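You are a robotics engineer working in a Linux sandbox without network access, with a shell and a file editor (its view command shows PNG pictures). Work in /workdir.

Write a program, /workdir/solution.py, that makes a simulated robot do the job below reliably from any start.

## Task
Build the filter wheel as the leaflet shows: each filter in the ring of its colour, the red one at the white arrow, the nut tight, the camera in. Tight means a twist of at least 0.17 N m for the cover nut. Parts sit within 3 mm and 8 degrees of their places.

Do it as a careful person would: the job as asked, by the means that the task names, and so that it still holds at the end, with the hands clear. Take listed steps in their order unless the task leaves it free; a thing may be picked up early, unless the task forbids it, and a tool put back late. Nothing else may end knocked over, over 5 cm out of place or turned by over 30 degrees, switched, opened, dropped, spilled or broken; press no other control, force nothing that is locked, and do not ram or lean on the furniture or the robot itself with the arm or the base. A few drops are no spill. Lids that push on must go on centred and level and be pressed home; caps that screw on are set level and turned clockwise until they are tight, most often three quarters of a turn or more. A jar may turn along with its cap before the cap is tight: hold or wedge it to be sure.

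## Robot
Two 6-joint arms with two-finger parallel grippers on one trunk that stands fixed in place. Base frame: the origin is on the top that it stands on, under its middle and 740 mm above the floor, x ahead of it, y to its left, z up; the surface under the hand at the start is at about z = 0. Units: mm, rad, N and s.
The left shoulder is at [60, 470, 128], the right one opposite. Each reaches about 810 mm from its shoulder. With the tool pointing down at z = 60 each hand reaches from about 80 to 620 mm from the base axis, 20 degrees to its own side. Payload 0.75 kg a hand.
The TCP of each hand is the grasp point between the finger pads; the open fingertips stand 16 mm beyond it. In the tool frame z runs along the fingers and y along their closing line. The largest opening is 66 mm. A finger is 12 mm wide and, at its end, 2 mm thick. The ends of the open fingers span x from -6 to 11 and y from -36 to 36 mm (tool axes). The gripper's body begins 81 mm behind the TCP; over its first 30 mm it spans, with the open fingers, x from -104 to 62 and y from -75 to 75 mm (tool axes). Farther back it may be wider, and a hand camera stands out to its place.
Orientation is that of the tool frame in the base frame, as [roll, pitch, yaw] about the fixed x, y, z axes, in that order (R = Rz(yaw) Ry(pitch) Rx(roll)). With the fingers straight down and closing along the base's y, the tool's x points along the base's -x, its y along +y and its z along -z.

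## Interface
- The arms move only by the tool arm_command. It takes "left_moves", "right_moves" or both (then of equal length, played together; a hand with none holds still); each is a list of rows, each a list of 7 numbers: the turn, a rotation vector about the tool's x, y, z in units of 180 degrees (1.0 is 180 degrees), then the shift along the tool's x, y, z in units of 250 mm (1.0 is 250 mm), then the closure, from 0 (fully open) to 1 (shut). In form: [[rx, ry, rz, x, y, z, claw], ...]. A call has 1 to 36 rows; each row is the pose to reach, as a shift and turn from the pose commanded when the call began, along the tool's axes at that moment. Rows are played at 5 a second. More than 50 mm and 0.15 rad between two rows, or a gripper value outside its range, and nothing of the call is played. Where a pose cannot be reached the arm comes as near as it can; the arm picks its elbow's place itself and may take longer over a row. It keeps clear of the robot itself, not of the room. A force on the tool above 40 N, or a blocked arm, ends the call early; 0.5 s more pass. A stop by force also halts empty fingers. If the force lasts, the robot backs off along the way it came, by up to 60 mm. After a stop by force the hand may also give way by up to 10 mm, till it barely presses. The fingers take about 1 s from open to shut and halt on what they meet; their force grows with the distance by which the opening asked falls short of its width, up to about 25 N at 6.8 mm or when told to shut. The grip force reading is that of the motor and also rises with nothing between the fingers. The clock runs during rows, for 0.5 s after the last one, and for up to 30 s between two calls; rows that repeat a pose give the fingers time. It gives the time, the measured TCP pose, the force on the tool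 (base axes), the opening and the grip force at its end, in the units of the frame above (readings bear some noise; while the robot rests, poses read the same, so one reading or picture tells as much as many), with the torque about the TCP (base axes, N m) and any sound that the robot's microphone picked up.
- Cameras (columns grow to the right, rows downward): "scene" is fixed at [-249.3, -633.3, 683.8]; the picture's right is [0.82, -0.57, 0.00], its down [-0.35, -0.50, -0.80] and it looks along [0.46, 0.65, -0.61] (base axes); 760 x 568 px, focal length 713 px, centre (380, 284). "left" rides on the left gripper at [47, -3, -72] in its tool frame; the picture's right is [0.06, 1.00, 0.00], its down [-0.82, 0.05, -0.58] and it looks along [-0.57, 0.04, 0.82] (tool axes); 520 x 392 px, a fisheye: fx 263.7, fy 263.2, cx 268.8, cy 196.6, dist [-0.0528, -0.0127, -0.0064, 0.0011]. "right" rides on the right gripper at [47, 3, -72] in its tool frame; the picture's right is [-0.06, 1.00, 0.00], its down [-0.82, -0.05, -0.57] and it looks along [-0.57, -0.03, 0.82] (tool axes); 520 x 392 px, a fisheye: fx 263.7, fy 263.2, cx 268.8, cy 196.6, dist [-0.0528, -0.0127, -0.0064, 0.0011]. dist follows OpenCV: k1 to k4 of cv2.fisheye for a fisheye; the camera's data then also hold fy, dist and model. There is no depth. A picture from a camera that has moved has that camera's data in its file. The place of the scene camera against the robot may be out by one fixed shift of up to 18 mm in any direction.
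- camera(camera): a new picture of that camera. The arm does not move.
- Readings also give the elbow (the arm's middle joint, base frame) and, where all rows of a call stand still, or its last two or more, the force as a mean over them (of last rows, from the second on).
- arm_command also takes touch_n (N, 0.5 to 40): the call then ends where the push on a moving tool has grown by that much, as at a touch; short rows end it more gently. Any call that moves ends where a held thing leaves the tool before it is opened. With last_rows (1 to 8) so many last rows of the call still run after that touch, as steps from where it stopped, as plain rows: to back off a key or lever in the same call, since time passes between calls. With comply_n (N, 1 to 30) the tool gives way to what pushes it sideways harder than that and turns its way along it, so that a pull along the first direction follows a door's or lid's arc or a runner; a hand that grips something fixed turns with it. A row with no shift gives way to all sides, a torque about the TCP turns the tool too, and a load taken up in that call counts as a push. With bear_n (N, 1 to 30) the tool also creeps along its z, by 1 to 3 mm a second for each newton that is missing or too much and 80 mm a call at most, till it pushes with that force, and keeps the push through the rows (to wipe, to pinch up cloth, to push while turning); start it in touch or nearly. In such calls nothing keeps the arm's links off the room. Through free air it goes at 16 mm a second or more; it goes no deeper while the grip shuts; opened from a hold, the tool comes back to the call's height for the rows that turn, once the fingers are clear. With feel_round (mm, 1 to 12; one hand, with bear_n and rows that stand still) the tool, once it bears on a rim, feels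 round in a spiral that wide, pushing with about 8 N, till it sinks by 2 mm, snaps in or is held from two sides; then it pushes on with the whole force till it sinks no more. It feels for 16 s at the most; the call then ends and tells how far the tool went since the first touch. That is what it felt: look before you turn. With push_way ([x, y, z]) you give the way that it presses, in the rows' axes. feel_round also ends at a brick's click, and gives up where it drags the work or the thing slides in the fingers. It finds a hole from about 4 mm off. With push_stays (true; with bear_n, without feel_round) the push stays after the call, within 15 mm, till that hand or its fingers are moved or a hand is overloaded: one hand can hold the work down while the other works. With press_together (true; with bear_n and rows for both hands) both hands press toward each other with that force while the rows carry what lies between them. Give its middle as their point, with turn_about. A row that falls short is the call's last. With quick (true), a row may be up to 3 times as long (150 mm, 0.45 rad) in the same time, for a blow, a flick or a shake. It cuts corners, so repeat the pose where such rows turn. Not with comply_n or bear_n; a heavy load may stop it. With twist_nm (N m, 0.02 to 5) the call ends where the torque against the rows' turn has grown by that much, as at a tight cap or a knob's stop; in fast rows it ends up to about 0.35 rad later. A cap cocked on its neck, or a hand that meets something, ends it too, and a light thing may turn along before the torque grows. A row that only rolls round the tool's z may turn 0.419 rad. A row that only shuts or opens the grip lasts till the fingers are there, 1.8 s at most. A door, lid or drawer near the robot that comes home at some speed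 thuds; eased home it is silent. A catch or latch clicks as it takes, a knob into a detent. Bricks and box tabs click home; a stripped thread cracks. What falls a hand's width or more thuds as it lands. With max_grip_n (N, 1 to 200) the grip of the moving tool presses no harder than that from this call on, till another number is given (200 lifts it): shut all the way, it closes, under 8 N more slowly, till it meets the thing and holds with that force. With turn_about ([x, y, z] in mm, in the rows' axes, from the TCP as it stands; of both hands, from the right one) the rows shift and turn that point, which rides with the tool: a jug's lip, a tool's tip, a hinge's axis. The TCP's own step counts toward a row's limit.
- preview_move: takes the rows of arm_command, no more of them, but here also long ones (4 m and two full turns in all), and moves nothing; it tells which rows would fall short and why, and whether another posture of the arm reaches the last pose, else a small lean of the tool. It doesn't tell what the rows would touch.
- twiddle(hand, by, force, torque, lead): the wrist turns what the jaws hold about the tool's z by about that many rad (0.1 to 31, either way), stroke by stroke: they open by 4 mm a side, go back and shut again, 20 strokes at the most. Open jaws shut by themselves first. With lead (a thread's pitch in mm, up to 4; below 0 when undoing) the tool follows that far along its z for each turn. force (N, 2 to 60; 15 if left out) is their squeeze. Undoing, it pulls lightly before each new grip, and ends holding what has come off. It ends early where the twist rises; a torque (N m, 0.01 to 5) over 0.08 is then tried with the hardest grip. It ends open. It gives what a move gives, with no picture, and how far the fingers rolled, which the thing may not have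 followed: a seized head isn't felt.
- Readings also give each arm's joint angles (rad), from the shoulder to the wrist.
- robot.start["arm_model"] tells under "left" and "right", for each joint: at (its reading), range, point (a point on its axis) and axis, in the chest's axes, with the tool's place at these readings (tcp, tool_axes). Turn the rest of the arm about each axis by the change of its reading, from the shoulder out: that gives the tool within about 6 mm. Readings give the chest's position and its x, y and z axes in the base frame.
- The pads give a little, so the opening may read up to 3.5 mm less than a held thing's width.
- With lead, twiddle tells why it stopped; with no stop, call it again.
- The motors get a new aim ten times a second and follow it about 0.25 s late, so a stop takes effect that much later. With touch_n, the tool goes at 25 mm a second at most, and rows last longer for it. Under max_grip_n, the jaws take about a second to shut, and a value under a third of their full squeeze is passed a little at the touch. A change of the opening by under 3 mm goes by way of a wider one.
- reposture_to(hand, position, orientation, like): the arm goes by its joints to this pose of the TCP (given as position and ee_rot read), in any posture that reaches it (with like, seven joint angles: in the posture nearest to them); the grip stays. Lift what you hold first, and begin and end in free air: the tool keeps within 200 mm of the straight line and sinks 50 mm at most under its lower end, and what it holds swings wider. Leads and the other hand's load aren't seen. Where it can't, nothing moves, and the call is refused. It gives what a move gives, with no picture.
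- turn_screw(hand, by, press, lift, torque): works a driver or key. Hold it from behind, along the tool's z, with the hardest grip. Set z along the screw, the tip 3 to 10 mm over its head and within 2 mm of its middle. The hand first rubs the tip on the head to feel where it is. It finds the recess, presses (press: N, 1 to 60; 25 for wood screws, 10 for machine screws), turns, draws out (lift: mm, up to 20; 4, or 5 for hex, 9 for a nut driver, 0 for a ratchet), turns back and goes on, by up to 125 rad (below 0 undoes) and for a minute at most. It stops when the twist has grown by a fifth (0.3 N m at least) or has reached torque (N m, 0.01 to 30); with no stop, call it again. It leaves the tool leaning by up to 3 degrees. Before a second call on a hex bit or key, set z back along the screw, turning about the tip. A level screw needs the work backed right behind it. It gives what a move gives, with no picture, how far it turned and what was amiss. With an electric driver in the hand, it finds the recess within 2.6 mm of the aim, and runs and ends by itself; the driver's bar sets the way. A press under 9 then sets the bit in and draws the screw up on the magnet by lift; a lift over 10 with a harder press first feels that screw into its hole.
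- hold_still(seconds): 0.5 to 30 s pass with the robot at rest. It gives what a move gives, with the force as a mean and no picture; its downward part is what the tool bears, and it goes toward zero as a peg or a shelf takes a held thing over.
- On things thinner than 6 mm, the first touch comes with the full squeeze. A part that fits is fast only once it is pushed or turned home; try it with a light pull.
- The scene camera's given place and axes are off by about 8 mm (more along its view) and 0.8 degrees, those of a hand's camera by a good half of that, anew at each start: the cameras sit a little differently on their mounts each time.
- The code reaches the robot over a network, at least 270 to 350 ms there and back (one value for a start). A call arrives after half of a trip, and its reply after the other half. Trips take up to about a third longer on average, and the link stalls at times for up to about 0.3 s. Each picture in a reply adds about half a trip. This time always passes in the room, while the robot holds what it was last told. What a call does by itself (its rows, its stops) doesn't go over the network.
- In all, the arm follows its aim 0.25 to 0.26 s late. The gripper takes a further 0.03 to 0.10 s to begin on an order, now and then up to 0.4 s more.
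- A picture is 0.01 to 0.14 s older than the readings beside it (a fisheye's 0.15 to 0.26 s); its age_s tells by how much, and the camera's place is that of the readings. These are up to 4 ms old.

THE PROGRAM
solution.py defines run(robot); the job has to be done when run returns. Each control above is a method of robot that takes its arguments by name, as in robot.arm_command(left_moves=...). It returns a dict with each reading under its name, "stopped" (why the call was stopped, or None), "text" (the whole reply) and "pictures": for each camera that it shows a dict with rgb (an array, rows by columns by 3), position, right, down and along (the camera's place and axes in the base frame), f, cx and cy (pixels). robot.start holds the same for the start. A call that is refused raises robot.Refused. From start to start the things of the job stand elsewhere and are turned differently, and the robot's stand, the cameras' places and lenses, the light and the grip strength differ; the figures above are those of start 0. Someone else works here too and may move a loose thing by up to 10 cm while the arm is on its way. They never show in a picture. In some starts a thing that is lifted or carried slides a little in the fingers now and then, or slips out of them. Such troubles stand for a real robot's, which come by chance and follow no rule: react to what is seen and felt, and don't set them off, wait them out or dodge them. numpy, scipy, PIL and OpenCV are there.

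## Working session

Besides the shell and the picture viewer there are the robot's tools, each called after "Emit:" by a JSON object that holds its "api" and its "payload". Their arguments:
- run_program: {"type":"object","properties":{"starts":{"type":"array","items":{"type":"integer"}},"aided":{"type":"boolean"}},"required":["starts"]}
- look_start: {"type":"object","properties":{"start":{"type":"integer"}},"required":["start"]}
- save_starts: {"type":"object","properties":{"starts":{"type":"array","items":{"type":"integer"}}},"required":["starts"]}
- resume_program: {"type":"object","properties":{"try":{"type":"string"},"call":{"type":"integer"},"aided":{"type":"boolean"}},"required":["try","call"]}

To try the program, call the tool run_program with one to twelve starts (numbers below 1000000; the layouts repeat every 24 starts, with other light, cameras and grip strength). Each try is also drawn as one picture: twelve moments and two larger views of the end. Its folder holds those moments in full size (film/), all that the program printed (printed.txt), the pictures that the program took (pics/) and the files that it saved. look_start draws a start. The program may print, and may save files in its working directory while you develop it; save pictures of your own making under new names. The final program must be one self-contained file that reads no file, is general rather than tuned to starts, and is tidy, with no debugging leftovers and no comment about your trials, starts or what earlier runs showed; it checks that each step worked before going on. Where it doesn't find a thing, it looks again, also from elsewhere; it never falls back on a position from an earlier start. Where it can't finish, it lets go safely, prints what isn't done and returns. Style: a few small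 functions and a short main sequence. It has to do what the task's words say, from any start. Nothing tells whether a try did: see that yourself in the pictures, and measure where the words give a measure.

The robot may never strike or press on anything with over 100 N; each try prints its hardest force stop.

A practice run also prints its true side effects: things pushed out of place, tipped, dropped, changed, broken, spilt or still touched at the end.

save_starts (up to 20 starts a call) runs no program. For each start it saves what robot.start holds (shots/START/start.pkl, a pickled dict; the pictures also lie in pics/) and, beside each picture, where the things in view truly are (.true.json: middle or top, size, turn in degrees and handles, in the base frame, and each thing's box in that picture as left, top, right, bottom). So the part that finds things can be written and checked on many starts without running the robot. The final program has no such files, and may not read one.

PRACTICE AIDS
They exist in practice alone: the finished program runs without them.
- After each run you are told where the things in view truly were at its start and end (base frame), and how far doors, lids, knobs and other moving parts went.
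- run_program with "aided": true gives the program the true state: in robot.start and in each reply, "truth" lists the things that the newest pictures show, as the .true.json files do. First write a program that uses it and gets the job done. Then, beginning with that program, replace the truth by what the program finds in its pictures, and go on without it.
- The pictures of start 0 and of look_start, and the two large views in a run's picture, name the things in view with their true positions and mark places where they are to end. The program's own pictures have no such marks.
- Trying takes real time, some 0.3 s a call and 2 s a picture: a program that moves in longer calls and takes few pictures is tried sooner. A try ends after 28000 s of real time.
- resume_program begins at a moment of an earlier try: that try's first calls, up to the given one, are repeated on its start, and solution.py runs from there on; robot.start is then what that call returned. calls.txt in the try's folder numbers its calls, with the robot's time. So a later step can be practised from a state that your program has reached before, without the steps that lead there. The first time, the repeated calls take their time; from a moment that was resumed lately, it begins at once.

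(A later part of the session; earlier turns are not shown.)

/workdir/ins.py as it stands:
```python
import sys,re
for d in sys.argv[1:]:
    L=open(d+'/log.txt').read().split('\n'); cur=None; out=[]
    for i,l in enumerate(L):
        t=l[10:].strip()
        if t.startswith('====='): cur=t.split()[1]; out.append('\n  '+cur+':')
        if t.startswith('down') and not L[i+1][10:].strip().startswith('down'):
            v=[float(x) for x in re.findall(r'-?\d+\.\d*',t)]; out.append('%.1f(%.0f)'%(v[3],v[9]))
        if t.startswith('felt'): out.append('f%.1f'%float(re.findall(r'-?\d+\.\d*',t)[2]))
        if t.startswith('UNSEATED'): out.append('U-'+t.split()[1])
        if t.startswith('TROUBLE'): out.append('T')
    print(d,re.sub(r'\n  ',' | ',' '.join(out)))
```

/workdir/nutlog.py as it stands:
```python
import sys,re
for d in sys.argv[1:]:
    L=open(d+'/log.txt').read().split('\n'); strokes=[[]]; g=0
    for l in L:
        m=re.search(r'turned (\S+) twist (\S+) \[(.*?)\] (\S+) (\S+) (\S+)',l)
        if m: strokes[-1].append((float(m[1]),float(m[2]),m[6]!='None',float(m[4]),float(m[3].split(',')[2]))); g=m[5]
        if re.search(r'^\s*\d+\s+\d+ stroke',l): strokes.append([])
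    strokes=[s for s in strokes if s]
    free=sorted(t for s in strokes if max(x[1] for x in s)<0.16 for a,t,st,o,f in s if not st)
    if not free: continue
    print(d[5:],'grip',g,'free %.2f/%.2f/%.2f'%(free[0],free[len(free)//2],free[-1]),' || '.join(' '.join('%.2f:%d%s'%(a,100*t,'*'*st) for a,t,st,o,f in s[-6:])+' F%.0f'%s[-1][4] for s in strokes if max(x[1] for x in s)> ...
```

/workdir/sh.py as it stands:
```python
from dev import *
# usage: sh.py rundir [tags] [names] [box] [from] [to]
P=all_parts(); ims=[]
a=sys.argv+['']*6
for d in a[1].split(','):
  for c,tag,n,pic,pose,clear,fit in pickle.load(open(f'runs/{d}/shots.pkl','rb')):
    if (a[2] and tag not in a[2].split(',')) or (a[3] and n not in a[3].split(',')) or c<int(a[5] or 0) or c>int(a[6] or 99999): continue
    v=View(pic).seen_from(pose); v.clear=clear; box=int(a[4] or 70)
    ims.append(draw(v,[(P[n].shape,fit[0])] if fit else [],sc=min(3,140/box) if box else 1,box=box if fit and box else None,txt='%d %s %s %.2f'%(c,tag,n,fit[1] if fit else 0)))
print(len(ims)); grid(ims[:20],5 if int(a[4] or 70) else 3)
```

View /workdir/v/a.png

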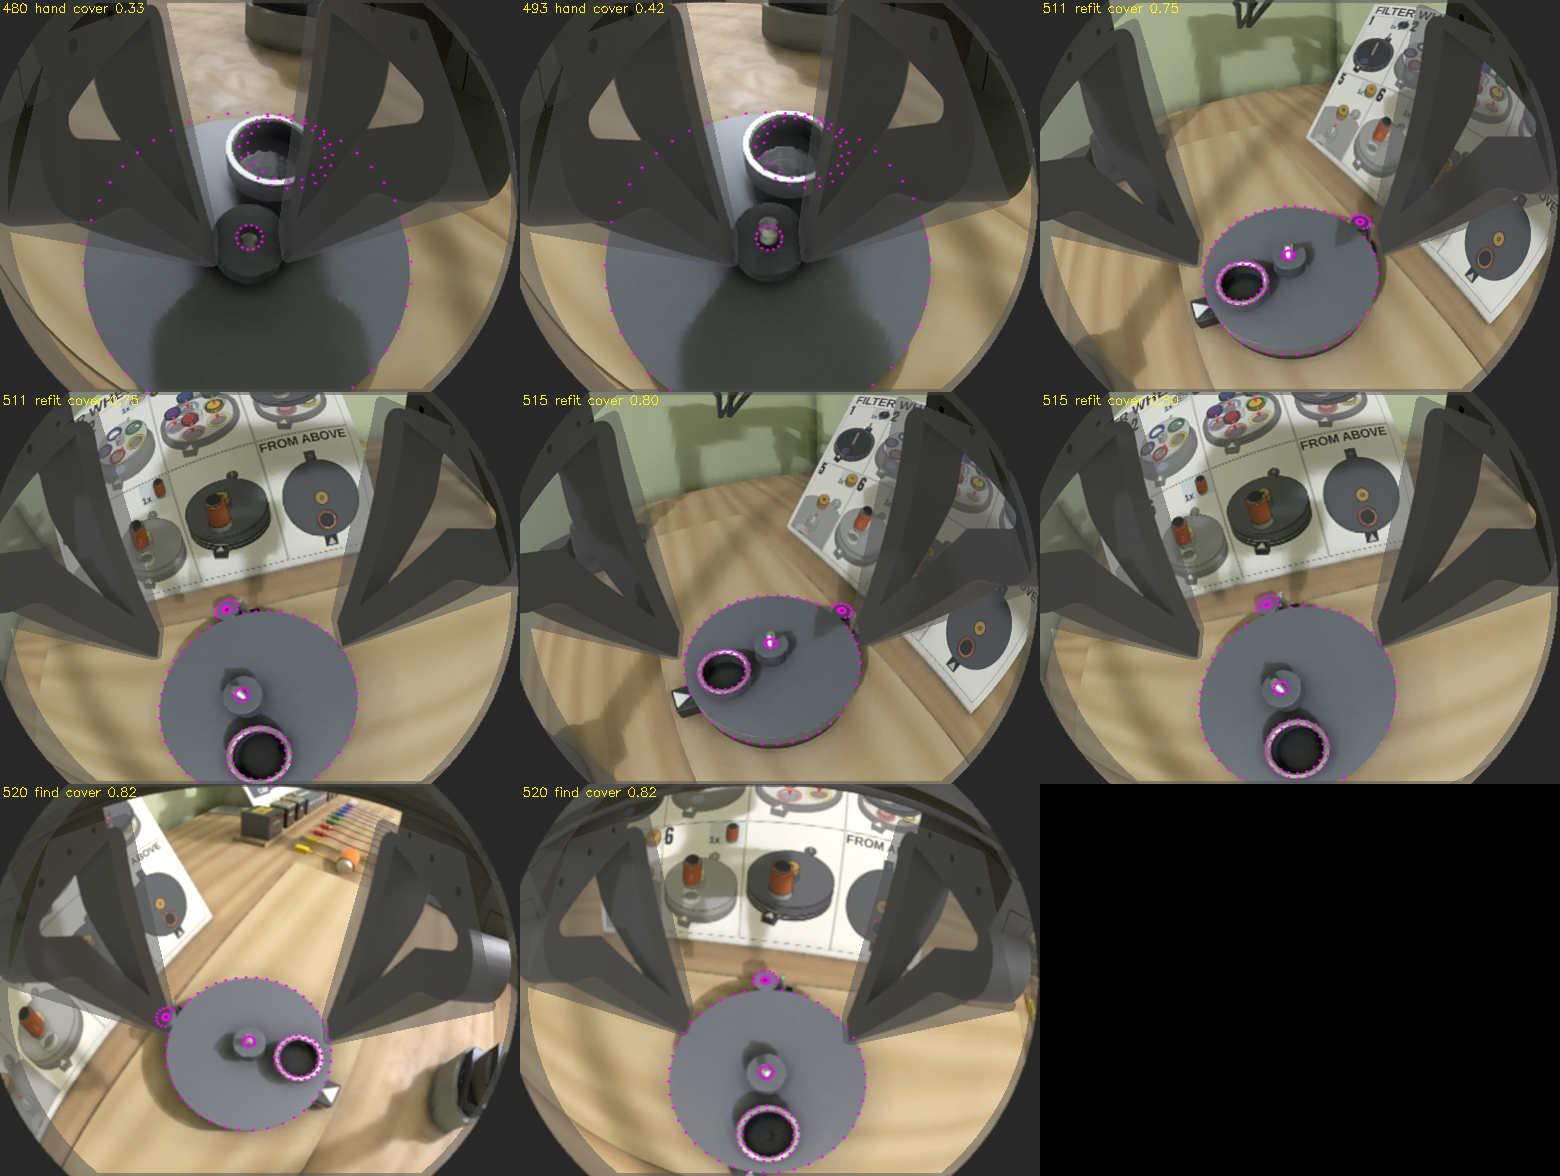

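```bash
cd /workdir && python3 ins.py runs/036* | cut -c1-200; grep -n "TROUBLE\|=====" runs/036_start103/log.txt; python3 nutlog.py runs/036*
```

```text
runs/036_start100  | disc: -0.2(7)  | purple: 0.4(6)  | blue: 0.1(9)  | green: 0.8(8)  | yellow: 2.4(6) 2.5(8) -0.4(10)  | red: 2.4(5) 0.7(7)  | cover: 0.6(8)  | nut: 5.9(8)  | camera: -1.1(9)
runs/036_start101  | disc: 37.6(9) f0.8  | purple: 2.6(6) 0.3(7)  | blue: 0.3(11)  | green: -0.5(10)  | yellow: 3.7(8) 4.4(7) 4.9(8) 4.7(12) 4.5(10) 4.7(9) 4.5(6) 4.4(9) 0.2(10)  | red: 1.6(8) 1.5(6) 
runs/036_start102  | disc: -0.4(9)  | purple: 0.6(7) U-purple  | purple: 2.9(8) -1.2(11)  | blue: -0.4(8)  | green: -0.5(10)  | yellow: -0.6(8)  | red: -0.3(8)  | cover: 0.4(3)  | nut: 6.7(11)  | came
runs/036_start103  | disc: 0.1(7)  | purple: T  | purple: 0.4(6)  | blue: 1.9(9) 3.1(10) 1.0(10)  | green: 3.1(8) 3.4(7) 3.3(6) 3.1(7) 2.5(5) 2.5(9) -1.2(10)  | yellow: 1.8(9) 4.0(7) 4.5(6) 1.9(8)  | 
runs/036_start108  | disc: -0.4(10)  | purple: 0.2(7)  | blue: -0.7(11)  | green: -0.4(8)  | yellow: 0.2(6)  | red: -0.9(7)  | cover: -0.2(10)  | nut: T  | nut: T  | nut: 1.3(12)  | nut: 5.5(11)  | ca
runs/036_start111  | disc: -0.7(10)  | purple: 1.1(6)  | blue: -0.1(7)  | green: 3.3(7) -0.2(11)  | yellow: -0.2(7)  | red: 0.0(11)  | cover: 0.8(11)  | nut: 6.2(9) T  | nut: U-nut T  | camera: -0.3(1
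runs/036_start113  | disc: -0.3(7)  | purple: 0.3(6)  | blue: 0.5(8)  | green: 1.2(6)  | yellow: 4.7(8) -0.1(8)  | red: -0.1(9)  | cover: 14.5(8) f0.8  | nut: 6.4(10)  | camera: 0.4(9)
runs/036_start116  | disc: 0.3(11)  | purple: 0.2(13)  | blue: 0.3(7)  | green: 0.7(7)  | yellow: 4.4(9) -0.1(8)  | red: 1.1(11)  | cover: 13.2(3) f0.4  | nut: 5.8(4)  | camera: 1.2(10)  | camera: 0.2
runs/036_start117  | disc: -0.2(10)  | purple: 0.2(9)  | blue: 0.1(10)  | green: 0.2(9)  | yellow: -0.3(8)  | red: 0.2(9)  | cover: 0.1(9)  | nut: 6.3(6)  | camera: 2.1(8)  | camera: 0.3(7)
11:  73  148 ===== disc 1
32: 130  265 ===== purple 1
36: 137  280 TROUBLE the purple part is no longer where it was
37: 140  286 ===== purple 2
58: 187  360 ===== blue 1
94: 248  456 ===== green 1
168: 362  624 ===== yellow 1
221: 437  729 ===== red 1
328: 569  908 TROUBLE the red part does not go onto its seat
333: 582  934 ===== red 2
377: 628 1019 ===== cover 1
420: 688 1121 ===== nut 1
438: 722 1176 ===== nut 2
449: 746 1222 ===== nut 3
521: 899 1499 ===== camera 1
534: 922 1542 ===== camera 2
545: 948 1594 ===== camera 3
036_start100 grip 21.9 free 0.03/0.08/0.12 -2.26:-20* -2.19:26 -2.10:27 -2.00:10 F7 || -2.75:-21* -2.69:26 -2.60:30 -2.50:24 F8
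036_start102 grip 28.9 free 0.02/0.08/0.13 -1.79:-11* -1.73:36 F8
036_start103 grip 27.1 free 0.04/0.07/0.11 -1.54:-19* -1.49:34 F5
036_start108 grip 25.9 free 0.04/0.08/0.13 -1.30:10 0.19:7 1.02:-19* 1.08:31 1.17:30 1.26:26 F7
036_start111 grip 22.6 free 0.03/0.06/0.11 -2.00:-17* -1.94:23 -1.84:17 -1.75:16 -1.54:-28* F-0 || 1.07:-5* 1.15:22 1.23:20 1.32:11 2.83:25 F4 || -2.58:-13* -2.51:16 -2.43:21 -2.33:12 -2.11:-10* -2.05:34 F8
036_start113 grip 32.9 free 0.06/0.09/0.15 -1.52:-21* -1.46:40 F9
036_start116 grip 33.5 free 0.04/0.09/0.12 -2.49:-17* -2.43:37 F4
036_start117 grip 33.0 free 0.03/0.06/0.09 -1.67:-21* -1.61:28 -1.52:39 F9
```

```bash
cd /workdir && python3 sh.py 036_start101 find,hover,hand yellow 60 240 380; cat ins.py nutlog.py
```

```text
14
import sys,re
for d in sys.argv[1:]:
    L=open(d+'/log.txt').read().split('\n'); cur=None; out=[]
    for i,l in enumerate(L):
        t=l[10:].strip()
        if t.startswith('====='): cur=t.split()[1]; out.append('\n  '+cur+':')
        if t.startswith('down') and not L[i+1][10:].strip().startswith('down'):
            v=[float(x) for x in re.findall(r'-?\d+\.\d*',t)]; out.append('%.1f(%.0f)'%(v[3],v[9]))
        if t.startswith('felt'): out.append('f%.1f'%float(re.findall(r'-?\d+\.\d*',t)[2]))
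        if t.startswith('UNSEATED'): out.append('U-'+t.split()[1])
        if t.startswith('TROUBLE'): out.append('T')
    print(d,re.sub(r'\n  ',' | ',' '.join(out)))
import sys,re
for d in sys.argv[1:]:
    L=open(d+'/log.txt').read().split('\n'); strokes=[[]]; g=0
    for l in L:
        m=re.search(r'turned (\S+) twist (\S+) \[(.*?)\] (\S+) (\S+) (\S+)',l)
        if m: strokes[-1].append((float(m[1]),float(m[2]),m[6]!='None',float(m[4]),float(m[3].split(',')[2]))); g=m[5]
        if re.search(r'^\s*\d+\s+\d+ stroke',l): strokes.append([])
    strokes=[s for s in strokes if s]
    free=sorted(t for s in strokes if max(x[1] for x in s)<0.16 for a,t,st,o,f in s if not st)
    if not free: continue
    print(d[5:],'grip',g,'free %.2f/%.2f/%.2f'%(free[0],free[len(free)//2],free[-1]),' || '.join(' '.join('%.2f:%d%s'%(a,100*t,'*'*st) for a,t,st,o,f in s[-6:])+' F%.0f'%s[-1][4] for s in strokes if max(x[1] for x in s)>=0.16))
```

View /workdir/v/a.png

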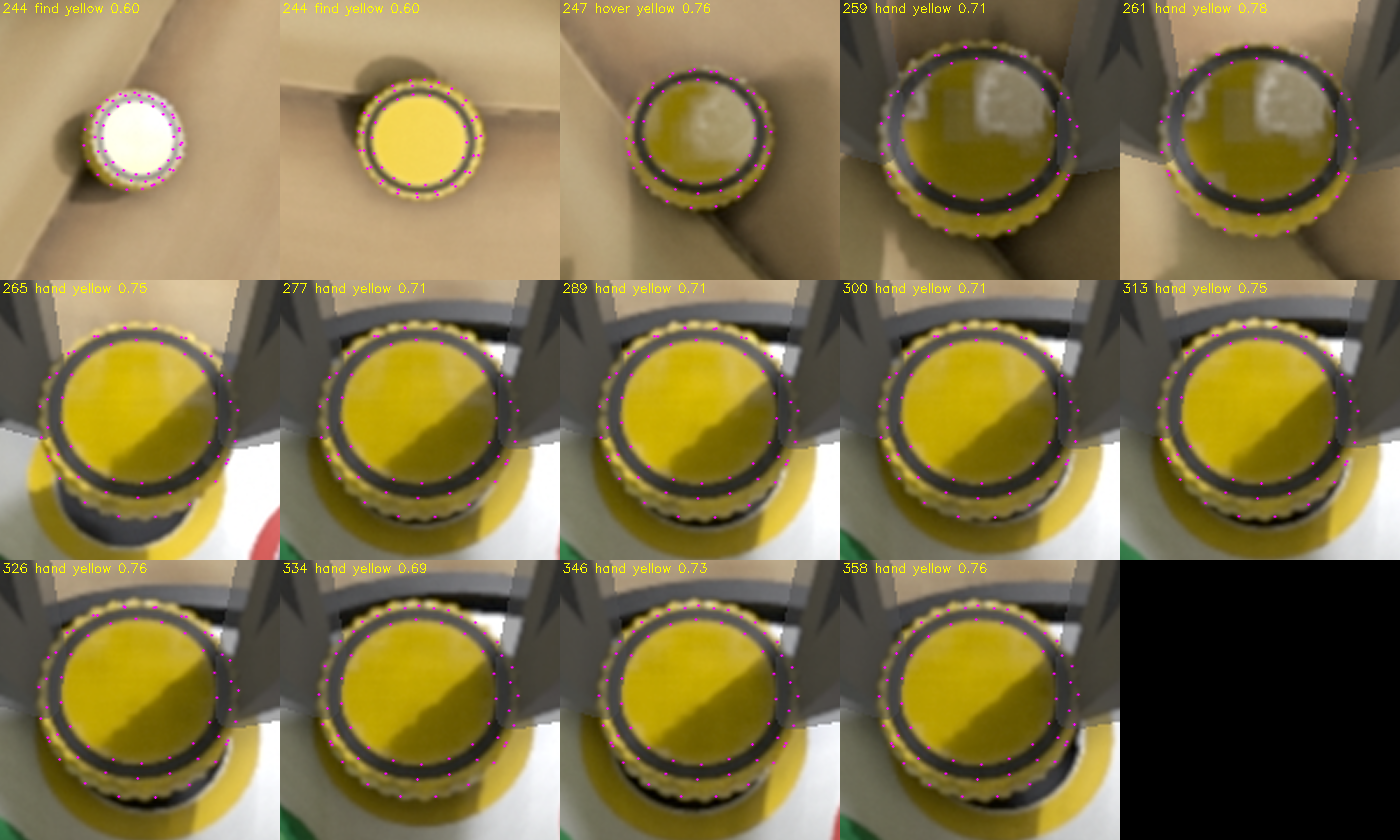

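```bash
cd /workdir && python3 ins.py runs/036_start10[13] runs/036_start11[167] runs/036_start108; sed -n 221,376p runs/036_start103/log.txt | grep -v "refit \(green\|blue\|purple\|yellow\)" | cut -c1-150
```

```text
runs/036_start101  | disc: 37.6(9) f0.8  | purple: 2.6(6) 0.3(7)  | blue: 0.3(11)  | green: -0.5(10)  | yellow: 3.7(8) 4.4(7) 4.9(8) 4.7(12) 4.5(10) 4.7(9) 4.5(6) 4.4(9) 0.2(10)  | red: 1.6(8) 1.5(6)  | cover: 9.7(9) f9.1 1.8(10) 0.8(10) U-cover  | cover: U-cover 1.2(11) U-cover  | cover: U-cover 1.4(7) U-cover  | cover: U-cover 1.4(11) U-cover  | cover: U-cover 1.4(13) U-cover  | cover: U-cover 1.3(10) U-cover  | cover: U-cover 1.4(10) U-cover  | cover: U-cover 1.3(8) U-cover  | cover: U-cover 1.4(9) U-cover
runs/036_start103  | disc: 0.1(7)  | purple: T  | purple: 0.4(6)  | blue: 1.9(9) 3.1(10) 1.0(10)  | green: 3.1(8) 3.4(7) 3.3(6) 3.1(7) 2.5(5) 2.5(9) -1.2(10)  | yellow: 1.8(9) 4.0(7) 4.5(6) 1.9(8)  | red: 3.2(8) 2.5(9) 4.0(9) 3.0(11) 3.7(8) 2.5(10) 4.4(7) 3.1(7) 2.6(8) 3.6(8) T 0.2(11)  | red: 0.2(8)  | cover: 0.3(6)  | nut: 3.0(8)  | nut: 1.6(16)  | nut: 5.5(10)  | camera: -2.1(20)  | camera: 1.5(7)  | camera: -0.5(10)
runs/036_start111  | disc: -0.7(10)  | purple: 1.1(6)  | blue: -0.1(7)  | green: 3.3(7) -0.2(11)  | yellow: -0.2(7)  | red: 0.0(11)  | cover: 0.8(11)  | nut: 6.2(9) T  | nut: U-nut T  | camera: -0.3(17)  | camera: 2.5(10)  | camera: -1.7(10)
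runs/036_start116  | disc: 0.3(11)  | purple: 0.2(13)  | blue: 0.3(7)  | green: 0.7(7)  | yellow: 4.4(9) -0.1(8)  | red: 1.1(11)  | cover: 13.2(3) f0.4  | nut: 5.8(4)  | camera: 1.2(10)  | camera: 0.2(7)
runs/036_start117  | disc: -0.2(10)  | purple: 0.2(9)  | blue: 0.1(10)  | green: 0.2(9)  | yellow: -0.3(8)  | red: 0.2(9)  | cover: 0.1(9)  | nut: 6.3(6)  | camera: 2.1(8)  | camera: 0.3(7)
runs/036_start108  | disc: -0.4(10)  | purple: 0.2(7)  | blue: -0.7(11)  | green: -0.4(8)  | yellow: 0.2(6)  | red: -0.9(7)  | cover: -0.2(10)  | nut: T  | nut: T  | nut: 1.3(12)  | nut: 5.5(11)  | camera: -1.3(11)
 437  729 ===== red 1
 441  738 find red [145.8 365.2   3.4] 0.73 [144.2 365.7   4.2] tilt 3.8 2 | [144.7 364.8   9. ] tilt 3.4 | [144.6 366.1   8.9] tilt 6.6
 442  738 cost 20.8 lean 25.8 None
 444  744 hover 0.64 0.79 [144.  366.4   2.2] tilt 6.1
 453  758 at grip [ 0.5 -0.8  1.   0.2  0.2  0. ]
 455  759 in hand red 0.80 [ 1.6 -0.  -3.2 -0.   0.8 -0.1] open 30.6
 457  762 in hand red 0.74 [ 0.4 -0.  -0.5 -0.   0.8 -0. ] open 30.6
 462  771 in hand red 0.69 [-0.1 -0.  -0.   0.1 -0.5  0.2] open 30.6
 462  771   refit disc 0.53 [-0.   0.3  1.3 -0.1  1.2 -0.1]
 469  782 over seat [ 0.6 -1.1  7.9 -0.6 -0.2  0.4] None None
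 470  783     down 4.9 [ 0.3 -1.6  6.2 -0.7 -0.1  0.2] [-0.1, -0.2, 0.9]
 471  784     down 1.9 [ 0.6 -0.8  3.4 -0.4 -0.2  0.2] [-1.0, -0.6, 3.5]
 472  786     down -1.1 [ 0.8 -0.7  3.2 -0.3 -0.4  0.2] [-2.1, 1.6, 7.7]
 474  787 in hand red 0.65 [-0.1  0.  -0.3  0.  -0.3  0. ] open 30.6
 474  787   refit disc 0.55 [ 0.2 -0.3 -0.2  0.  -0.5  0.1]
 481  797 over seat [ 0.3 -0.6  8.5 -0.5 -0.1  0.3] None None
 482  798     down 5.5 [ 0.8  0.6  6.  -0.5  0.1  0.5] [-0.5, -0.8, 0.7]
 483  799     down 2.5 [ 0.9  0.2  3.9 -0.6  0.2  0.4] [-1.1, -1.0, 2.7]
 484  801     down -0.5 [ 1.   0.2  2.5 -0.6  0.   0. ] [-1.9, 1.0, 9.0]
 486  802 in hand red 0.63 [ 0.3 -0.  -0.8 -0.   2.4 -0.1] open 30.2
 486  802   refit disc 0.48 [-0.2  0.2 -0.1 -0.3 -0.1 -0.1]
 493  812 over seat [-0.3  0.4  4.8 -0.3  0.1 -0.1] None None
 494  813     down 1.8 [ 0.2 -0.1  4.  -0.5 -0.  -0. ] [-0.9, 0.8, 2.6]
 495  814     down -1.2 [ 0.3 -0.2  4.  -0.5 -0.1  0.3] [-1.9, 2.8, 8.7]
 497  816 in hand red 0.59 [ 0.4 -0.1  0.3 -0.1  2.3 -0.2] open 30.2
 497  816   refit disc 0.52 [ 0.2 -0.1 -0.1  0.2 -0.2  0.1]
 504  826 over seat [ 0.3 -0.6  8.5 -0.4 -0.4  0.2] None None
 505  827     down 5.5 [ 0.4  1.7  4.9  0.2 -0.3  0.5] [-0.6, 1.1, 0.8]
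 506  828     down 2.5 [ 0.6 -0.2  3.3 -0.3 -0.4  0.2] [0.4, -0.7, 2.2]
 507  830     down -0.5 [ 0.4 -0.2  2.9 -0.3 -0.4  0.1] [-1.1, 1.4, 4.5]
 508  831     down -3.5 [ 0.3 -0.6  3.  -0.3 -0.7 -0.1] [-1.2, 1.8, 10.8]
 510  832 in hand red 0.61 [-0.4 -0.   0.2  0.  -1.3  0. ] open 30.2
 510  832   refit disc 0.52 [ 0.  -0.   0.3  0.3  0.3  0. ]
 517  842 over seat [ 0.5  0.6  6.2 -0.2 -0.8 -0.1] None None
 518  843     down 3.2 [ 0.5  0.3  5.8 -0.4 -0.8  0.5] [0.5, -1.3, 1.7]
 519  845     down 0.2 [ 0.5 -0.2  3.9 -0.6 -0.9  0.1] [0.2, -0.6, 2.9]
 520  846     down -2.8 [ 0.6 -0.6  3.7 -0.7 -1.1  0.3] [-0.4, 1.0, 7.7]
 522  848 in hand red 0.64 [-0.   0.  -0.5 -0.1 -1.3 -0.1] open 30.2
 522  848   refit disc 0.49 [-0.  -0.2  0.1 -0.   0.1  0.1]
 529  857 over seat [-0.7 -0.1  7.2 -0.1 -0.3 -0.1] None None
 530  858     down 4.2 [-0.7 -0.9  6.1 -0.3 -0.3 -0.1] [0.6, -0.9, 2.8]
 531  860     down 1.2 [-0.8 -0.2  2.9 -0.3 -0.4 -0.1] [-0.6, -0.6, 2.7]
 532  861     down -1.8 [-0.9 -0.3  2.7 -0.3 -0.9  0.1] [-1.5, 4.5, 5.8]
 533  862     down -4.8 [-1.  -0.5  2.5 -0.4 -0.9  0.3] [-2.3, 5.4, 9.8]
 535  864 in hand red 0.58 [-0.4 -0.  -0.1 -0.1 -1.4 -0.2] open 30.2
 535  864   refit disc 0.50 [-0.1 -0.  -0.2 -0.3  0.  -0. ]
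 538  869 over seat [ 0.  -0.   4.7 -0.2  0.1  0.1] None None
 539  870     down 1.7 [ 0.6 -1.5  4.4 -0.6 -0.1 -0. ] [-0.6, -0.9, 6.8]
 541  872 in hand red 0.67 [-0.3 -0.   0.3 -0.  -1.4 -0.1] open 30.2
 541  872   refit disc 0.51 [ 0.2  0.1  0.2  0.2 -0.  -0. ]
 545  878 over seat [ 0.2  0.2  8.7 -0.2  0.1  0.2] None None
 546  879     down 5.7 [-0.   0.1  7.5 -0.4  0.1  0.2] [0.6, -1.5, 0.6]
 547  880     down 2.7 [-0.8  0.6  4.5 -0.5  0.1 -0.1] [0.1, -1.1, 1.2]
 548  881     down -0.3 [-0.2 -0.3  3.2 -0.7  0.  -0.3] [0.2, -1.1, 2.0]
 549  882     down -3.3 [-0.1 -0.5  3.1 -0.7 -0.2 -0.2] [-0.7, 1.0, 6.9]
 551  884 in hand red 0.67 [-0.1  0.   0.1 -0.  -0.5 -0.1] open 30.2
 551  884   refit disc 0.48 [-0.  -0.1 -0.2 -0.2 -0.4  0.1]
 558  894 over seat [ 0.4  0.3  5.9 -0.1 -0.3  0.2] None None
 559  895     down 2.9 [ 0.3 -0.2  4.3 -0.3 -0.4  0.1] [0.0, 0.5, 0.6]
 560  896     down -0.1 [ 0.5 -1.1  2.7 -0.5 -0.6  0.1] [0.1, -1.4, 3.4]
 561  898     down -3.1 [ 0.6 -1.5  2.6 -0.7 -0.9 -0.1] [-1.7, -0.5, 8.3]
 563  899 in hand red 0.64 [-0.2 -0.1  0.1 -0.  -0.3 -0.1] open 30.2
 563  899   refit disc 0.49 [ 0.1 -0.   0.   0.1  0.2 -0.1]
 565  903 over seat [-0.3  0.3  6.6 -0.2 -0.  -0.3] None None
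 566  904     down 3.6 [-0.3  0.2  6.  -0.5  0.   0.2] [-1.5, 1.9, 1.8]
 567  905     down 0.6 [ 0.3 -0.6  4.  -0.7  0.   0.3] [-1.6, 0.0, 2.9]
 568  906     down -2.4 [ 1.2 -1.1  3.6 -0.9 -0.4  0.2] [-0.8, -0.2, 8.1]
 569  908 TROUBLE the red part does not go onto its seat
 573  916 in hand red 0.77 [0.4 0.  0.3 0.  3.  0.1] open 30.2
 575  920     down 3.3 [-1.5 -0.6  1.8  0.2  0.2  0. ] [0.0, -0.6, 2.3]
 576  921     down 0.3 [-0.9 -0.5  1.3  0.2  0.1 -0. ] [-1.9, -1.3, 7.9]
 577  922     down -2.7 [-1.  -0.1  0.2  0.4 -0.  -0.1] [-1.9, -0.1, 11.4]
 582  934 ===== red 2
 586  943   refit disc 0.57 [ 0.2 -0.1 -0.6  0.1 -0.6  0.1]
 586  943   refit housing 0.86 [ 0.2 -0.2  0.5  0.3 -0.   0.1]
 586  943   review yellow [ 0.6 -0.2 -0.9] tilt 0.6 yaw 0.0 None
 586  943   review green [-0.2 -0.3 -1.2] tilt 0.8 yaw 0.0 None
 586  943   review blue [ 0.3 -0.6 -1.2] tilt 0.1 yaw 0.0 None
 586  943   review purple [ 0.3 -0.1 -0.4] tilt 0.8 yaw 0.0 None
 586  943   review disc [ 0.1 -0.4 -0.5] tilt 1.0 yaw 0.0 None
 586  943   housing None
 590  953 find red [209.5 269.3  14.2] 0.74 [210.8 269.6  15.8] tilt 2.7 2 | [210.7 269.9  15. ] tilt 3.7 | [210.2 269.5  15.5] tilt 2.7
 591  953 cost 5.1 lean 0.0 None
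 593  964 hover 0.73 0.82 [210.6 269.8  15.3] tilt 2.4
 606  982 at grip [-0.7  0.6 -0.5  0.5  0.3  0. ]
 608  984 in hand red 0.80 [-0.3 -0.2  0.1 -0.3 -0.4 -0. ] open 30.2
 610  987 in hand red 0.82 [-0.2 -0.1  0.1 -0.1 -0.8 -0. ] open 30.2
 613  993 in hand red 0.73 [ 0.5  0.  -0.3  0.1  1.8 -0. ] open 30.2
 613  993   refit disc 0.68 [-0.2  0.2  0.2 -0.1  0.4  0.1]
 616  998 over seat [ 0.1 -0.1  6.7 -0.2 -0.5  0.1] None None
 617  999     down 3.7 [ 0.5  0.6  3.6 -0.2 -0.6  0.1] [0.5, -2.3, 1.9]
 618 1000     down 0.7 [-0.1  0.8  1.5 -0.3 -0.5  0.2] [0.3, -2.4, 1.0]
 619 1002     down -2.3 [-0.   0.4  0.7 -0.4 -0.5 -0. ] [-0.8, 0.0, 1.6]
 620 1003     down -5.3 [-0.1  0.2  0.2 -0.5 -0.5 -0. ] [-0.9, 2.1, 7.7]
 628 1019   refit red 0.68 [ 0.7 -1.1 -1.   1.1  0.6 -0. ]
 628 1019   refit disc 0.46 [ 0.3 -0.7 -0.6 -0.1  0.4  0.3]
 628 1019   refit housing 0.85 [ 0.2 -0.1 -0.2  0.  -0.2  0.1]
 628 1019   review red [ 0.3  0.1 -0.5] tilt 0.8 yaw 0.0 None
 628 1019   review yellow [ 0.5  0.4 -0.6] tilt 0.7 yaw 0.0 None
 628 1019   review green [-0.3  0.1 -0.3] tilt 0.6 yaw 0.0 None
 628 1019   review blue [ 0.2 -0.3 -0.2] tilt 1.1 yaw 0.0 None
 628 1019   review purple [ 0.4 -0.1 -0.2] tilt 0.8 yaw 0.0 None
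 628 1019   review disc [ 0.  -0.9 -0.6] tilt 0.8 yaw 0.2 None
 628 1019   housing None
```

```bash
cd /workdir && sed -n '420,$p' runs/036_start103/log.txt | grep -v "turned\|down" | cut -c1-150; awk '/===== nut 1/{p=1} /===== camera 1/{p=0} p' runs/036_start111/log.txt | cut -c1-150 | tail -75
```

```text
 688 1121 ===== nut 1
 692 1130 find nut [ 217.9 -415.8   15.7] 0.72 [ 215.8 -414.2   12.8] tilt 89.7 2 | [ 215.3 -414.2   16. ] tilt 90.5 | [ 214.7 -414.8   15.6] tilt 90.
 692 1130 cost 447.4
 693 1130   short 27.8 lean 45.8
 693 1130 cost 109.3
 694 1130   short 4.0 lean 90.0
 695 1130   short 4.6 lean 100.3
 696 1130   short 5.2 lean 108.9
 697 1130   short 6.8 lean 90.0
 698 1130   short 7.0 lean 100.3
 699 1130   short 7.6 lean 117.5
 700 1130 cost 9.3 lean 108.9 [ 298.6 -262.5   20. ]
 702 1146 hover 0.68 0.79 [ 215.7 -414.7   13.2] tilt 90.7
 711 1160 at grip [-0.1  0.5  1.2 -0.  -0.4 -0.2]
 713 1161 in hand nut 0.65 [-0.  -0.  -0.4  0.  -1.2  0. ] open 23.8
 716 1166 in hand nut 0.59 [-0.  -0.  -0.   0.   0.2 -0.2] open 23.8
 722 1176 ===== nut 2
 726 1184 find nut [ 305.1 -268.5   23. ] 0.69 [ 304.1 -266.8   21.1] tilt 90.2 2 | [ 305. -268.   16.] tilt 91.7 | [ 305.8 -266.    16.3] tilt 85.6
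 726 1184 cost 412.3
 727 1184 cost 15.3 lean 50.4 [ 215.2 -350.6    7.5]
 729 1193 hover 0.66 0.77 [ 303.9 -266.6   22.6] tilt 90.4
 734 1202 at grip [ 0.4 -0.1  0.4 -0.  -0.1 -0. ]
 736 1204 in hand nut 0.62 [ 0.5  0.  -0.3 -0.1 -0.6  0.8] open 23.8
 739 1211 in hand nut 0.63 [ 0.1  0.  -0.7  0.  -1.4 -0.1] open 23.8
 746 1222 ===== nut 3
 750 1231 REVERSED
 750 1231 find nut [ 216.1 -351.3   18.6] 0.85 [ 217.2 -352.6   16.6] tilt 2.4 2 | [ 216.8 -352.4   20.9] tilt 174.7 | [ 218.  -353.1   14.2] tilt 9.4
 751 1231 cost 0.4 lean 0.0 None
 753 1240 hover 0.82 0.85 [ 217.3 -352.7   16.4] tilt 1.6
 763 1255 at grip [ 0.5  0.3 -0.9  0.2  0.   0.1]
 765 1257 in hand nut 0.87 [-0.3 -0.2 -0.5 -0.2 -0.4 -0. ] open 23.8
 767 1259 in hand nut 0.42 [-0.1 -0.1  0.7 -0.1  0.4  0. ] open 23.8
 769 1263 in hand nut 0.87 [-0.   0.   0.   0.1  0.  -0. ] open 23.8
 769 1263   refit cover 0.86 [-0.1  0.1  0.2  0.2  0.2 -0.1]
 776 1273 over seat [ 0.3  0.3 15.6 -0.  -0.6  0. ] None None
 784 1286 stroke 0.04 5.0
 788 1293 regrip 0.68 [-2.  -2.1 -1.5 -0.3 -0.4 -0. ] 5.6 None None
 794 1300 in hand nut 0.80 [ 1.9 -0.2 -1.  -0.4 -0.3  0. ] open 23.8
 799 1315 stroke 0.08 3.7
 803 1322 regrip 0.70 [-0.4 -3.  -1.4 -0.6 -0.7 -0. ] 4.1 None None
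 808 1328 in hand nut 0.83 [ 1.8 -0.2 -0.3 -0.3 -1.3 -0. ] open 23.4
 813 1342 stroke 0.08 2.2
 817 1349 regrip 0.65 [-1.2 -3.6 -1.6 -0.3 -0.7 -0. ] 2.8 None None
 824 1358 in hand nut 0.86 [ 1.  -0.1 -0.  -0.1  0.4 -0. ] open 23.4
 829 1372 stroke 0.08 2.3
 833 1380 regrip 0.74 [ 0.   0.7 -1.5  1.6 -1.6 -0. ] 2.8 None None
 841 1389 in hand nut 0.79 [ 1.2 -0.1 -0.5 -0.2 -1.3  0. ] open 23.4
 846 1403 stroke 0.10 1.9
 850 1411 regrip 0.65 [ 0.4 -0.2 -1.6  1.   0.2  0. ] 2.3 None None
 856 1418 in hand nut 0.83 [ 1.  -0.3  0.2 -0.6 -1.4  0. ] open 23.4
 861 1433 stroke 0.11 0.2
 865 1440 regrip 0.70 [-0.7 -1.8 -2.   0.7  0.5  0. ] 0.7 None None
 873 1449 in hand nut 0.79 [ 1.  -0.2 -1.2 -0.5  0.2  0.1] open 23.4
 878 1464 stroke 0.09 0.1
 882 1471 regrip 0.68 [-0.6 -1.1 -3.4  0.8  0.   0. ] 0.7 None None
 889 1480 in hand nut 0.83 [ 1.4 -0.3 -0.4 -0.6 -0.7  0. ] open 23.4
 890 1484    > arm_command stopped in row 11 (right hand): the torque grew by the amount asked; the commanded pose is now the measured one
 892 1486 stroke 0.34 0.7
 899 1499   refit nut 0.80 [-1.2 -0.7 -0.9 -1.4 -0.7 -0.1]
 899 1499   refit cover 0.77 [ 0.5  1.8 -0.2 -0.3 -0.  -0. ]
 899 1499   review nut [ 0.3 -0.1 -0. ] tilt 1.6 yaw 0.0 None
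 899 1499   review cover [0.4 1.8 0. ] tilt 0.2 yaw 0.1 None
 899 1499   housing None
 899 1499 ===== camera 1
 903 1508 find camera [ 429.1 -424.4   18.7] 0.58 [ 426.2 -422.1   17.9] tilt 90.6 2 | [ 426.7 -423.1   15.4] tilt 89.0 | [ 427.9 -422.2   14.2] tilt 
 903 1508 cost 268.0
 903 1508 cost 139.8
 904 1508 cost 2.9 lean 90.0 [ 192.3 -305.3   26. ]
 906 1516 hover 0.57 0.59 [ 426.4 -422.4   17.3] tilt 89.1
 909 1523 at grip [ 0.4 -0.4 -0.9 -0.   0.3  0.5]
 911 1525 in hand camera 0.21 [-0.7 -0.  -0.8  0.   2.4  1. ] open 35.6
 914 1530 in hand camera 0.20 [ 1.1 -0.2 -0.2  0.  -1.5 -0.4] open 35.6
 922 1542 ===== camera 2
 926 1551 find camera [ 215.9 -329.4   24.2] 0.59 [ 213.  -326.6   25.9] tilt 91.5 2 | [ 214.  -327.4   23.2] tilt 89.1 | [ 213.  -326.    25.4] tilt 
 926 1551 cost 180.1
 927 1551 cost 5.3 lean 50.4 [ 304.3 -229.9    7.5]
 929 1561 hover 0.52 0.61 [ 212.9 -326.    26.9] tilt 92.1
 935 1571 at grip [-0.1  0.2  0.   0.6 -0.1 -0.1]
 937 1573 in hand camera 0.57 [ 0.5 -0.2  0.  -0.1  0.   0.8] open 35.6
 941 1582 in hand camera 0.66 [-0.3  0.  -0.2  0.1 -0.5 -0.6] open 35.6
 948 1594 ===== camera 3
 953 1606 find camera [ 304.7 -229.2   43.1] 0.72 [ 304.3 -230.6   37.5] tilt 0.2 2 | [ 304.2 -230.7   38.5] tilt 0.7 | [ 304.6 -230.4   35.5] tilt 0.
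 954 1606 cost 0.4 lean 0.0 None
 956 1614 hover 0.73 0.80 [ 304.2 -230.6   37.3] tilt 0.4
 965 1628 at grip [ 0.3 -0.3 -0.1 -0.4  0.  -0.5]
 967 1630 in hand camera 0.91 [-0.9  0.1 -0.3 -0.4 -0.1 -0. ] open 36.0
 969 1632 in hand camera 0.88 [-0.1 -0.  -0.2 -0.1 -0.2 -0. ] open 36.0
 973 1637 in hand camera 0.84 [ 0.5 -0.1 -0.   0.2  0.4  0. ] open 36.0
 973 1637   refit nut 0.85 [ 0.2 -0.1  0.1 -0.1 -0.  -0. ]
 973 1637   refit cover 0.68 [ 0.1 -0.1 -0.6 -0.2 -0.2  0.1]
 980 1647 over seat [-0.4  0.7 15.2 -0.1  0.4 -0.1] None None
 993 1665   refit camera 0.73 [-1.6  0.2 -0.6  0.   1.6 -0.1]
 993 1665   refit nut 0.82 [ 0.3  0.7 -0.3  1.4 -0.8  0. ]
 993 1665   refit cover 0.70 [-0.   0.2  0.5  0.3  0.1 -0.3]
 993 1665   review camera [-1.6  0.2 -1.7] tilt 1.7 yaw 0.0 None
 993 1665   review nut [ 0.6  0.3 -0.1] tilt 2.6 yaw 0.0 None
 993 1665   review cover [ 0.1  0.2 -0.1] tilt 0.1 yaw 0.2 None
 993 1665   housing None
 996 1673 cpu 170.7
 444  796   turned -1.31 twist 0.08 [-0.8, -3.6, 11.3] 23.5 21.9 None
 445  800   turned 0.19 twist 0.05 [-1.5, -1.7, 7.1] 23.5 21.9 None
 446  803   turned 1.69 twist 0.06 [-1.7, -2.9, 8.0] 23.5 21.6 None
 447  806   turned 2.90 twist 0.07 [-0.3, 0.0, 10.7] 23.5 22.1 None
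 448  807 stroke 0.08 3.6
 452  814 regrip 0.75 [ 0.3 -0.4 -3.7 -0.3 -0.9 -0. ] 3.5 None None
 460  824 in hand nut 0.81 [-1.6  0.2 -0.7  0.3  0.4  0. ] open 23.5
 461  828   turned -1.30 twist 0.07 [-1.8, -2.3, 10.0] 23.5 22.4 None
 462  831   turned 0.21 twist 0.03 [-3.2, -5.2, 6.9] 23.5 21.8 None
 463  834   turned 1.70 twist 0.06 [-2.2, -5.1, 8.2] 23.5 22.0 None
 464  837   turned 2.90 twist 0.08 [-2.4, -1.6, 5.8] 23.5 22.0 None
 465  838 stroke 0.08 2.2
 469  845 regrip 0.77 [ 0.5  0.4 -3.4  0.  -1.  -0. ] 2.3 None None
 477  855 in hand nut 0.85 [-0.5  0.1 -0.9  0.2  0.3 -0. ] open 23.5
 478  860   turned -1.32 twist 0.07 [-0.6, -1.4, 10.6] 23.5 22.2 None
 479  863   turned 0.17 twist 0.07 [-0.3, -0.7, 8.1] 23.5 21.9 None
 480  866   turned 1.68 twist 0.04 [-1.1, -2.7, 5.9] 23.5 22.2 None
 481  869   turned 2.90 twist 0.05 [0.0, -1.5, 11.7] 23.5 22.2 None
 482  870 stroke 0.07 1.1
 486  877 regrip 0.74 [ 0.1 -0.3 -1.1 -0.  -0.6 -0. ] 1.2 None None
 488  880 in hand nut 0.84 [ 0.5  0.1 -0.8  0.1 -0.6  0. ] open 23.5
 489  884   turned -1.31 twist 0.05 [-1.5, -1.9, 10.7] 23.5 22.0 None
 490  887   turned 0.18 twist 0.11 [1.5, 0.4, 11.4] 23.5 21.8 None
 491  890   turned 1.68 twist 0.05 [0.7, -1.6, 4.9] 23.5 22.1 None
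 492  893   turned 2.90 twist 0.08 [-2.0, -3.7, 4.0] 23.5 21.5 None
 493  894 stroke 0.11 -0.1
 497  901 regrip 0.75 [ 0.3 -0.6 -3.3 -0.2 -0.7 -0. ] 0.2 None None
 505  911 in hand nut 0.83 [-0.3  0.1 -1.1  0.3  0.7  0. ] open 23.5
 506  916   turned -1.32 twist 0.06 [-0.8, -1.7, 10.0] 23.5 21.9 None
 507  920   turned 0.18 twist 0.10 [-1.2, -5.2, 7.1] 23.5 22.0 None
 508  923   turned 1.68 twist 0.07 [-1.2, -3.2, 8.2] 23.5 22.1 None
 509  926   turned 2.90 twist 0.10 [-0.4, -1.5, 11.3] 23.5 22.4 None
 510  927 stroke 0.10 -0.6
 514  934 regrip 0.72 [-0.4 -0.2 -3.2 -0.1 -0.6 -0. ] -0.5 None None
 517  938 in hand nut 0.81 [-0.6  0.2 -0.3  0.4  0.2  0. ] open 23.5
 518  941    > arm_command stopped in row 8 (right hand): the torque grew by the amount asked; the commanded pose is now the measured one
 518  941   turned -2.00 twist -0.17 [0.2, 0.7, 0.9] 23.3 21.9 stopped in row 8 (right hand): the torque grew by the amount
 519  942   turned -1.94 twist 0.23 [0.1, -1.6, 10.1] 23.3 22.1 None
 520  944   turned -1.84 twist 0.17 [-1.4, -3.9, 3.8] 23.0 22.2 None
 521  945   turned -1.75 twist 0.16 [-0.6, -6.6, 5.5] 22.8 21.9 None
 522  946    > arm_command stopped in row 4 (right hand): the torque grew by the amount asked; the commanded pose is now the measured one
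 522  946   turned -1.54 twist -0.29 [-0.5, 0.2, -0.1] 21.1 22.0 stopped in row 4 (right hand): the torque grew by the amount
 523  948 stroke 0.23 0.0
 523  948 TROUBLE the nut slips out of the fingers
 530  962 ===== nut 2
 535  975   refit nut 0.78 [ 1.3  0.7 -2.4  1.8 -2.4 -0. ]
 535  975   refit cover 0.78 [ 1.1  2.7 -0.1  0.4 -0.2 -0.2]
 535  975   review nut [ 1.2  0.4 -1.1] tilt 2.8 yaw 0.0 None
 535  975   UNSEATED nut True
 535  975   review cover [1.1 2.8 0.1] tilt 0.6 yaw 0.5 None
 535  975   housing None
 539  985 find nut [257.4 -34.7  63.5] 0.81 [256.2 -35.5  64.1] tilt 1.6 2 | [256.3 -35.1  63.6] tilt 1.4 | [261.3 -33.8  57. ] tilt 21.8 | [269.9 -21
 540  985 cost 1.0 lean 0.0 None
 542  995 hover 0.77 0.74 [256.2 -35.2  63.5] tilt 1.5
 546 1003 at grip [ 0.1 -0.   0.8 -0.1 -0.1  0. ]
 548 1004 in hand nut 0.70 [ 0.2  0.1 -0.5  0.3  1.2 -0. ] open 23.5
 549 1006    > arm_command stopped in row 2 (right hand): the torque grew by the amount asked; the commanded pose is now the measured one
 549 1006   turned 1.07 twist -0.05 [-0.6, 0.7, 0.4] 23.8 21.8 stopped in row 2 (right hand): the torque grew by the amount
 550 1008   turned 1.15 twist 0.22 [-0.1, 0.0, 6.6] 24.0 22.0 None
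 551 1009   turned 1.23 twist 0.20 [0.2, 0.0, 7.9] 24.0 21.6 None
 552 1010   turned 1.32 twist 0.11 [0.4, -1.2, 6.8] 24.0 22.1 None
 553 1014   turned 2.83 twist 0.25 [0.1, 0.0, 4.3] 23.3 21.7 None
 554 1015 stroke 0.25 -6.0
 558 1022 regrip 0.24 [ 1.5  2.1 -4.5 -0.3 -0.2 -0. ] -4.8 None None
 563 1028 in hand nut 0.75 [-1.7  0.1 -4.2  0.2 -1.6 -0. ] open 24.0
 564 1030    > arm_command stopped in row 3 (right hand): the torque grew by the amount asked; the commanded pose is now the measured one
 564 1030   turned -2.58 twist -0.13 [0.4, 0.7, 0.0] 23.5 22.1 stopped in row 3 (right hand): the torque grew by the amount
 565 1031   turned -2.51 twist 0.16 [0.8, -0.7, 5.8] 23.5 22.3 None
 566 1032   turned -2.43 twist 0.21 [2.3, 0.7, 8.0] 23.0 21.7 None
 567 1034   turned -2.33 twist 0.12 [2.1, 0.9, 6.3] 22.6 22.1 None
 568 1035    > arm_command stopped in row 3 (right hand): the torque grew by the amount asked; the commanded pose is now the measured one
 568 1035   turned -2.11 twist -0.10 [0.6, 1.1, 1.0] 21.6 21.9 stopped in row 3 (right hand): the torque grew by the amount
 569 1036   turned -2.05 twist 0.34 [0.4, -2.8, 7.6] 21.4 22.6 None
 570 1038 stroke 0.34 -0.6
 570 1038 TROUBLE the nut slips out of the fingers
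```

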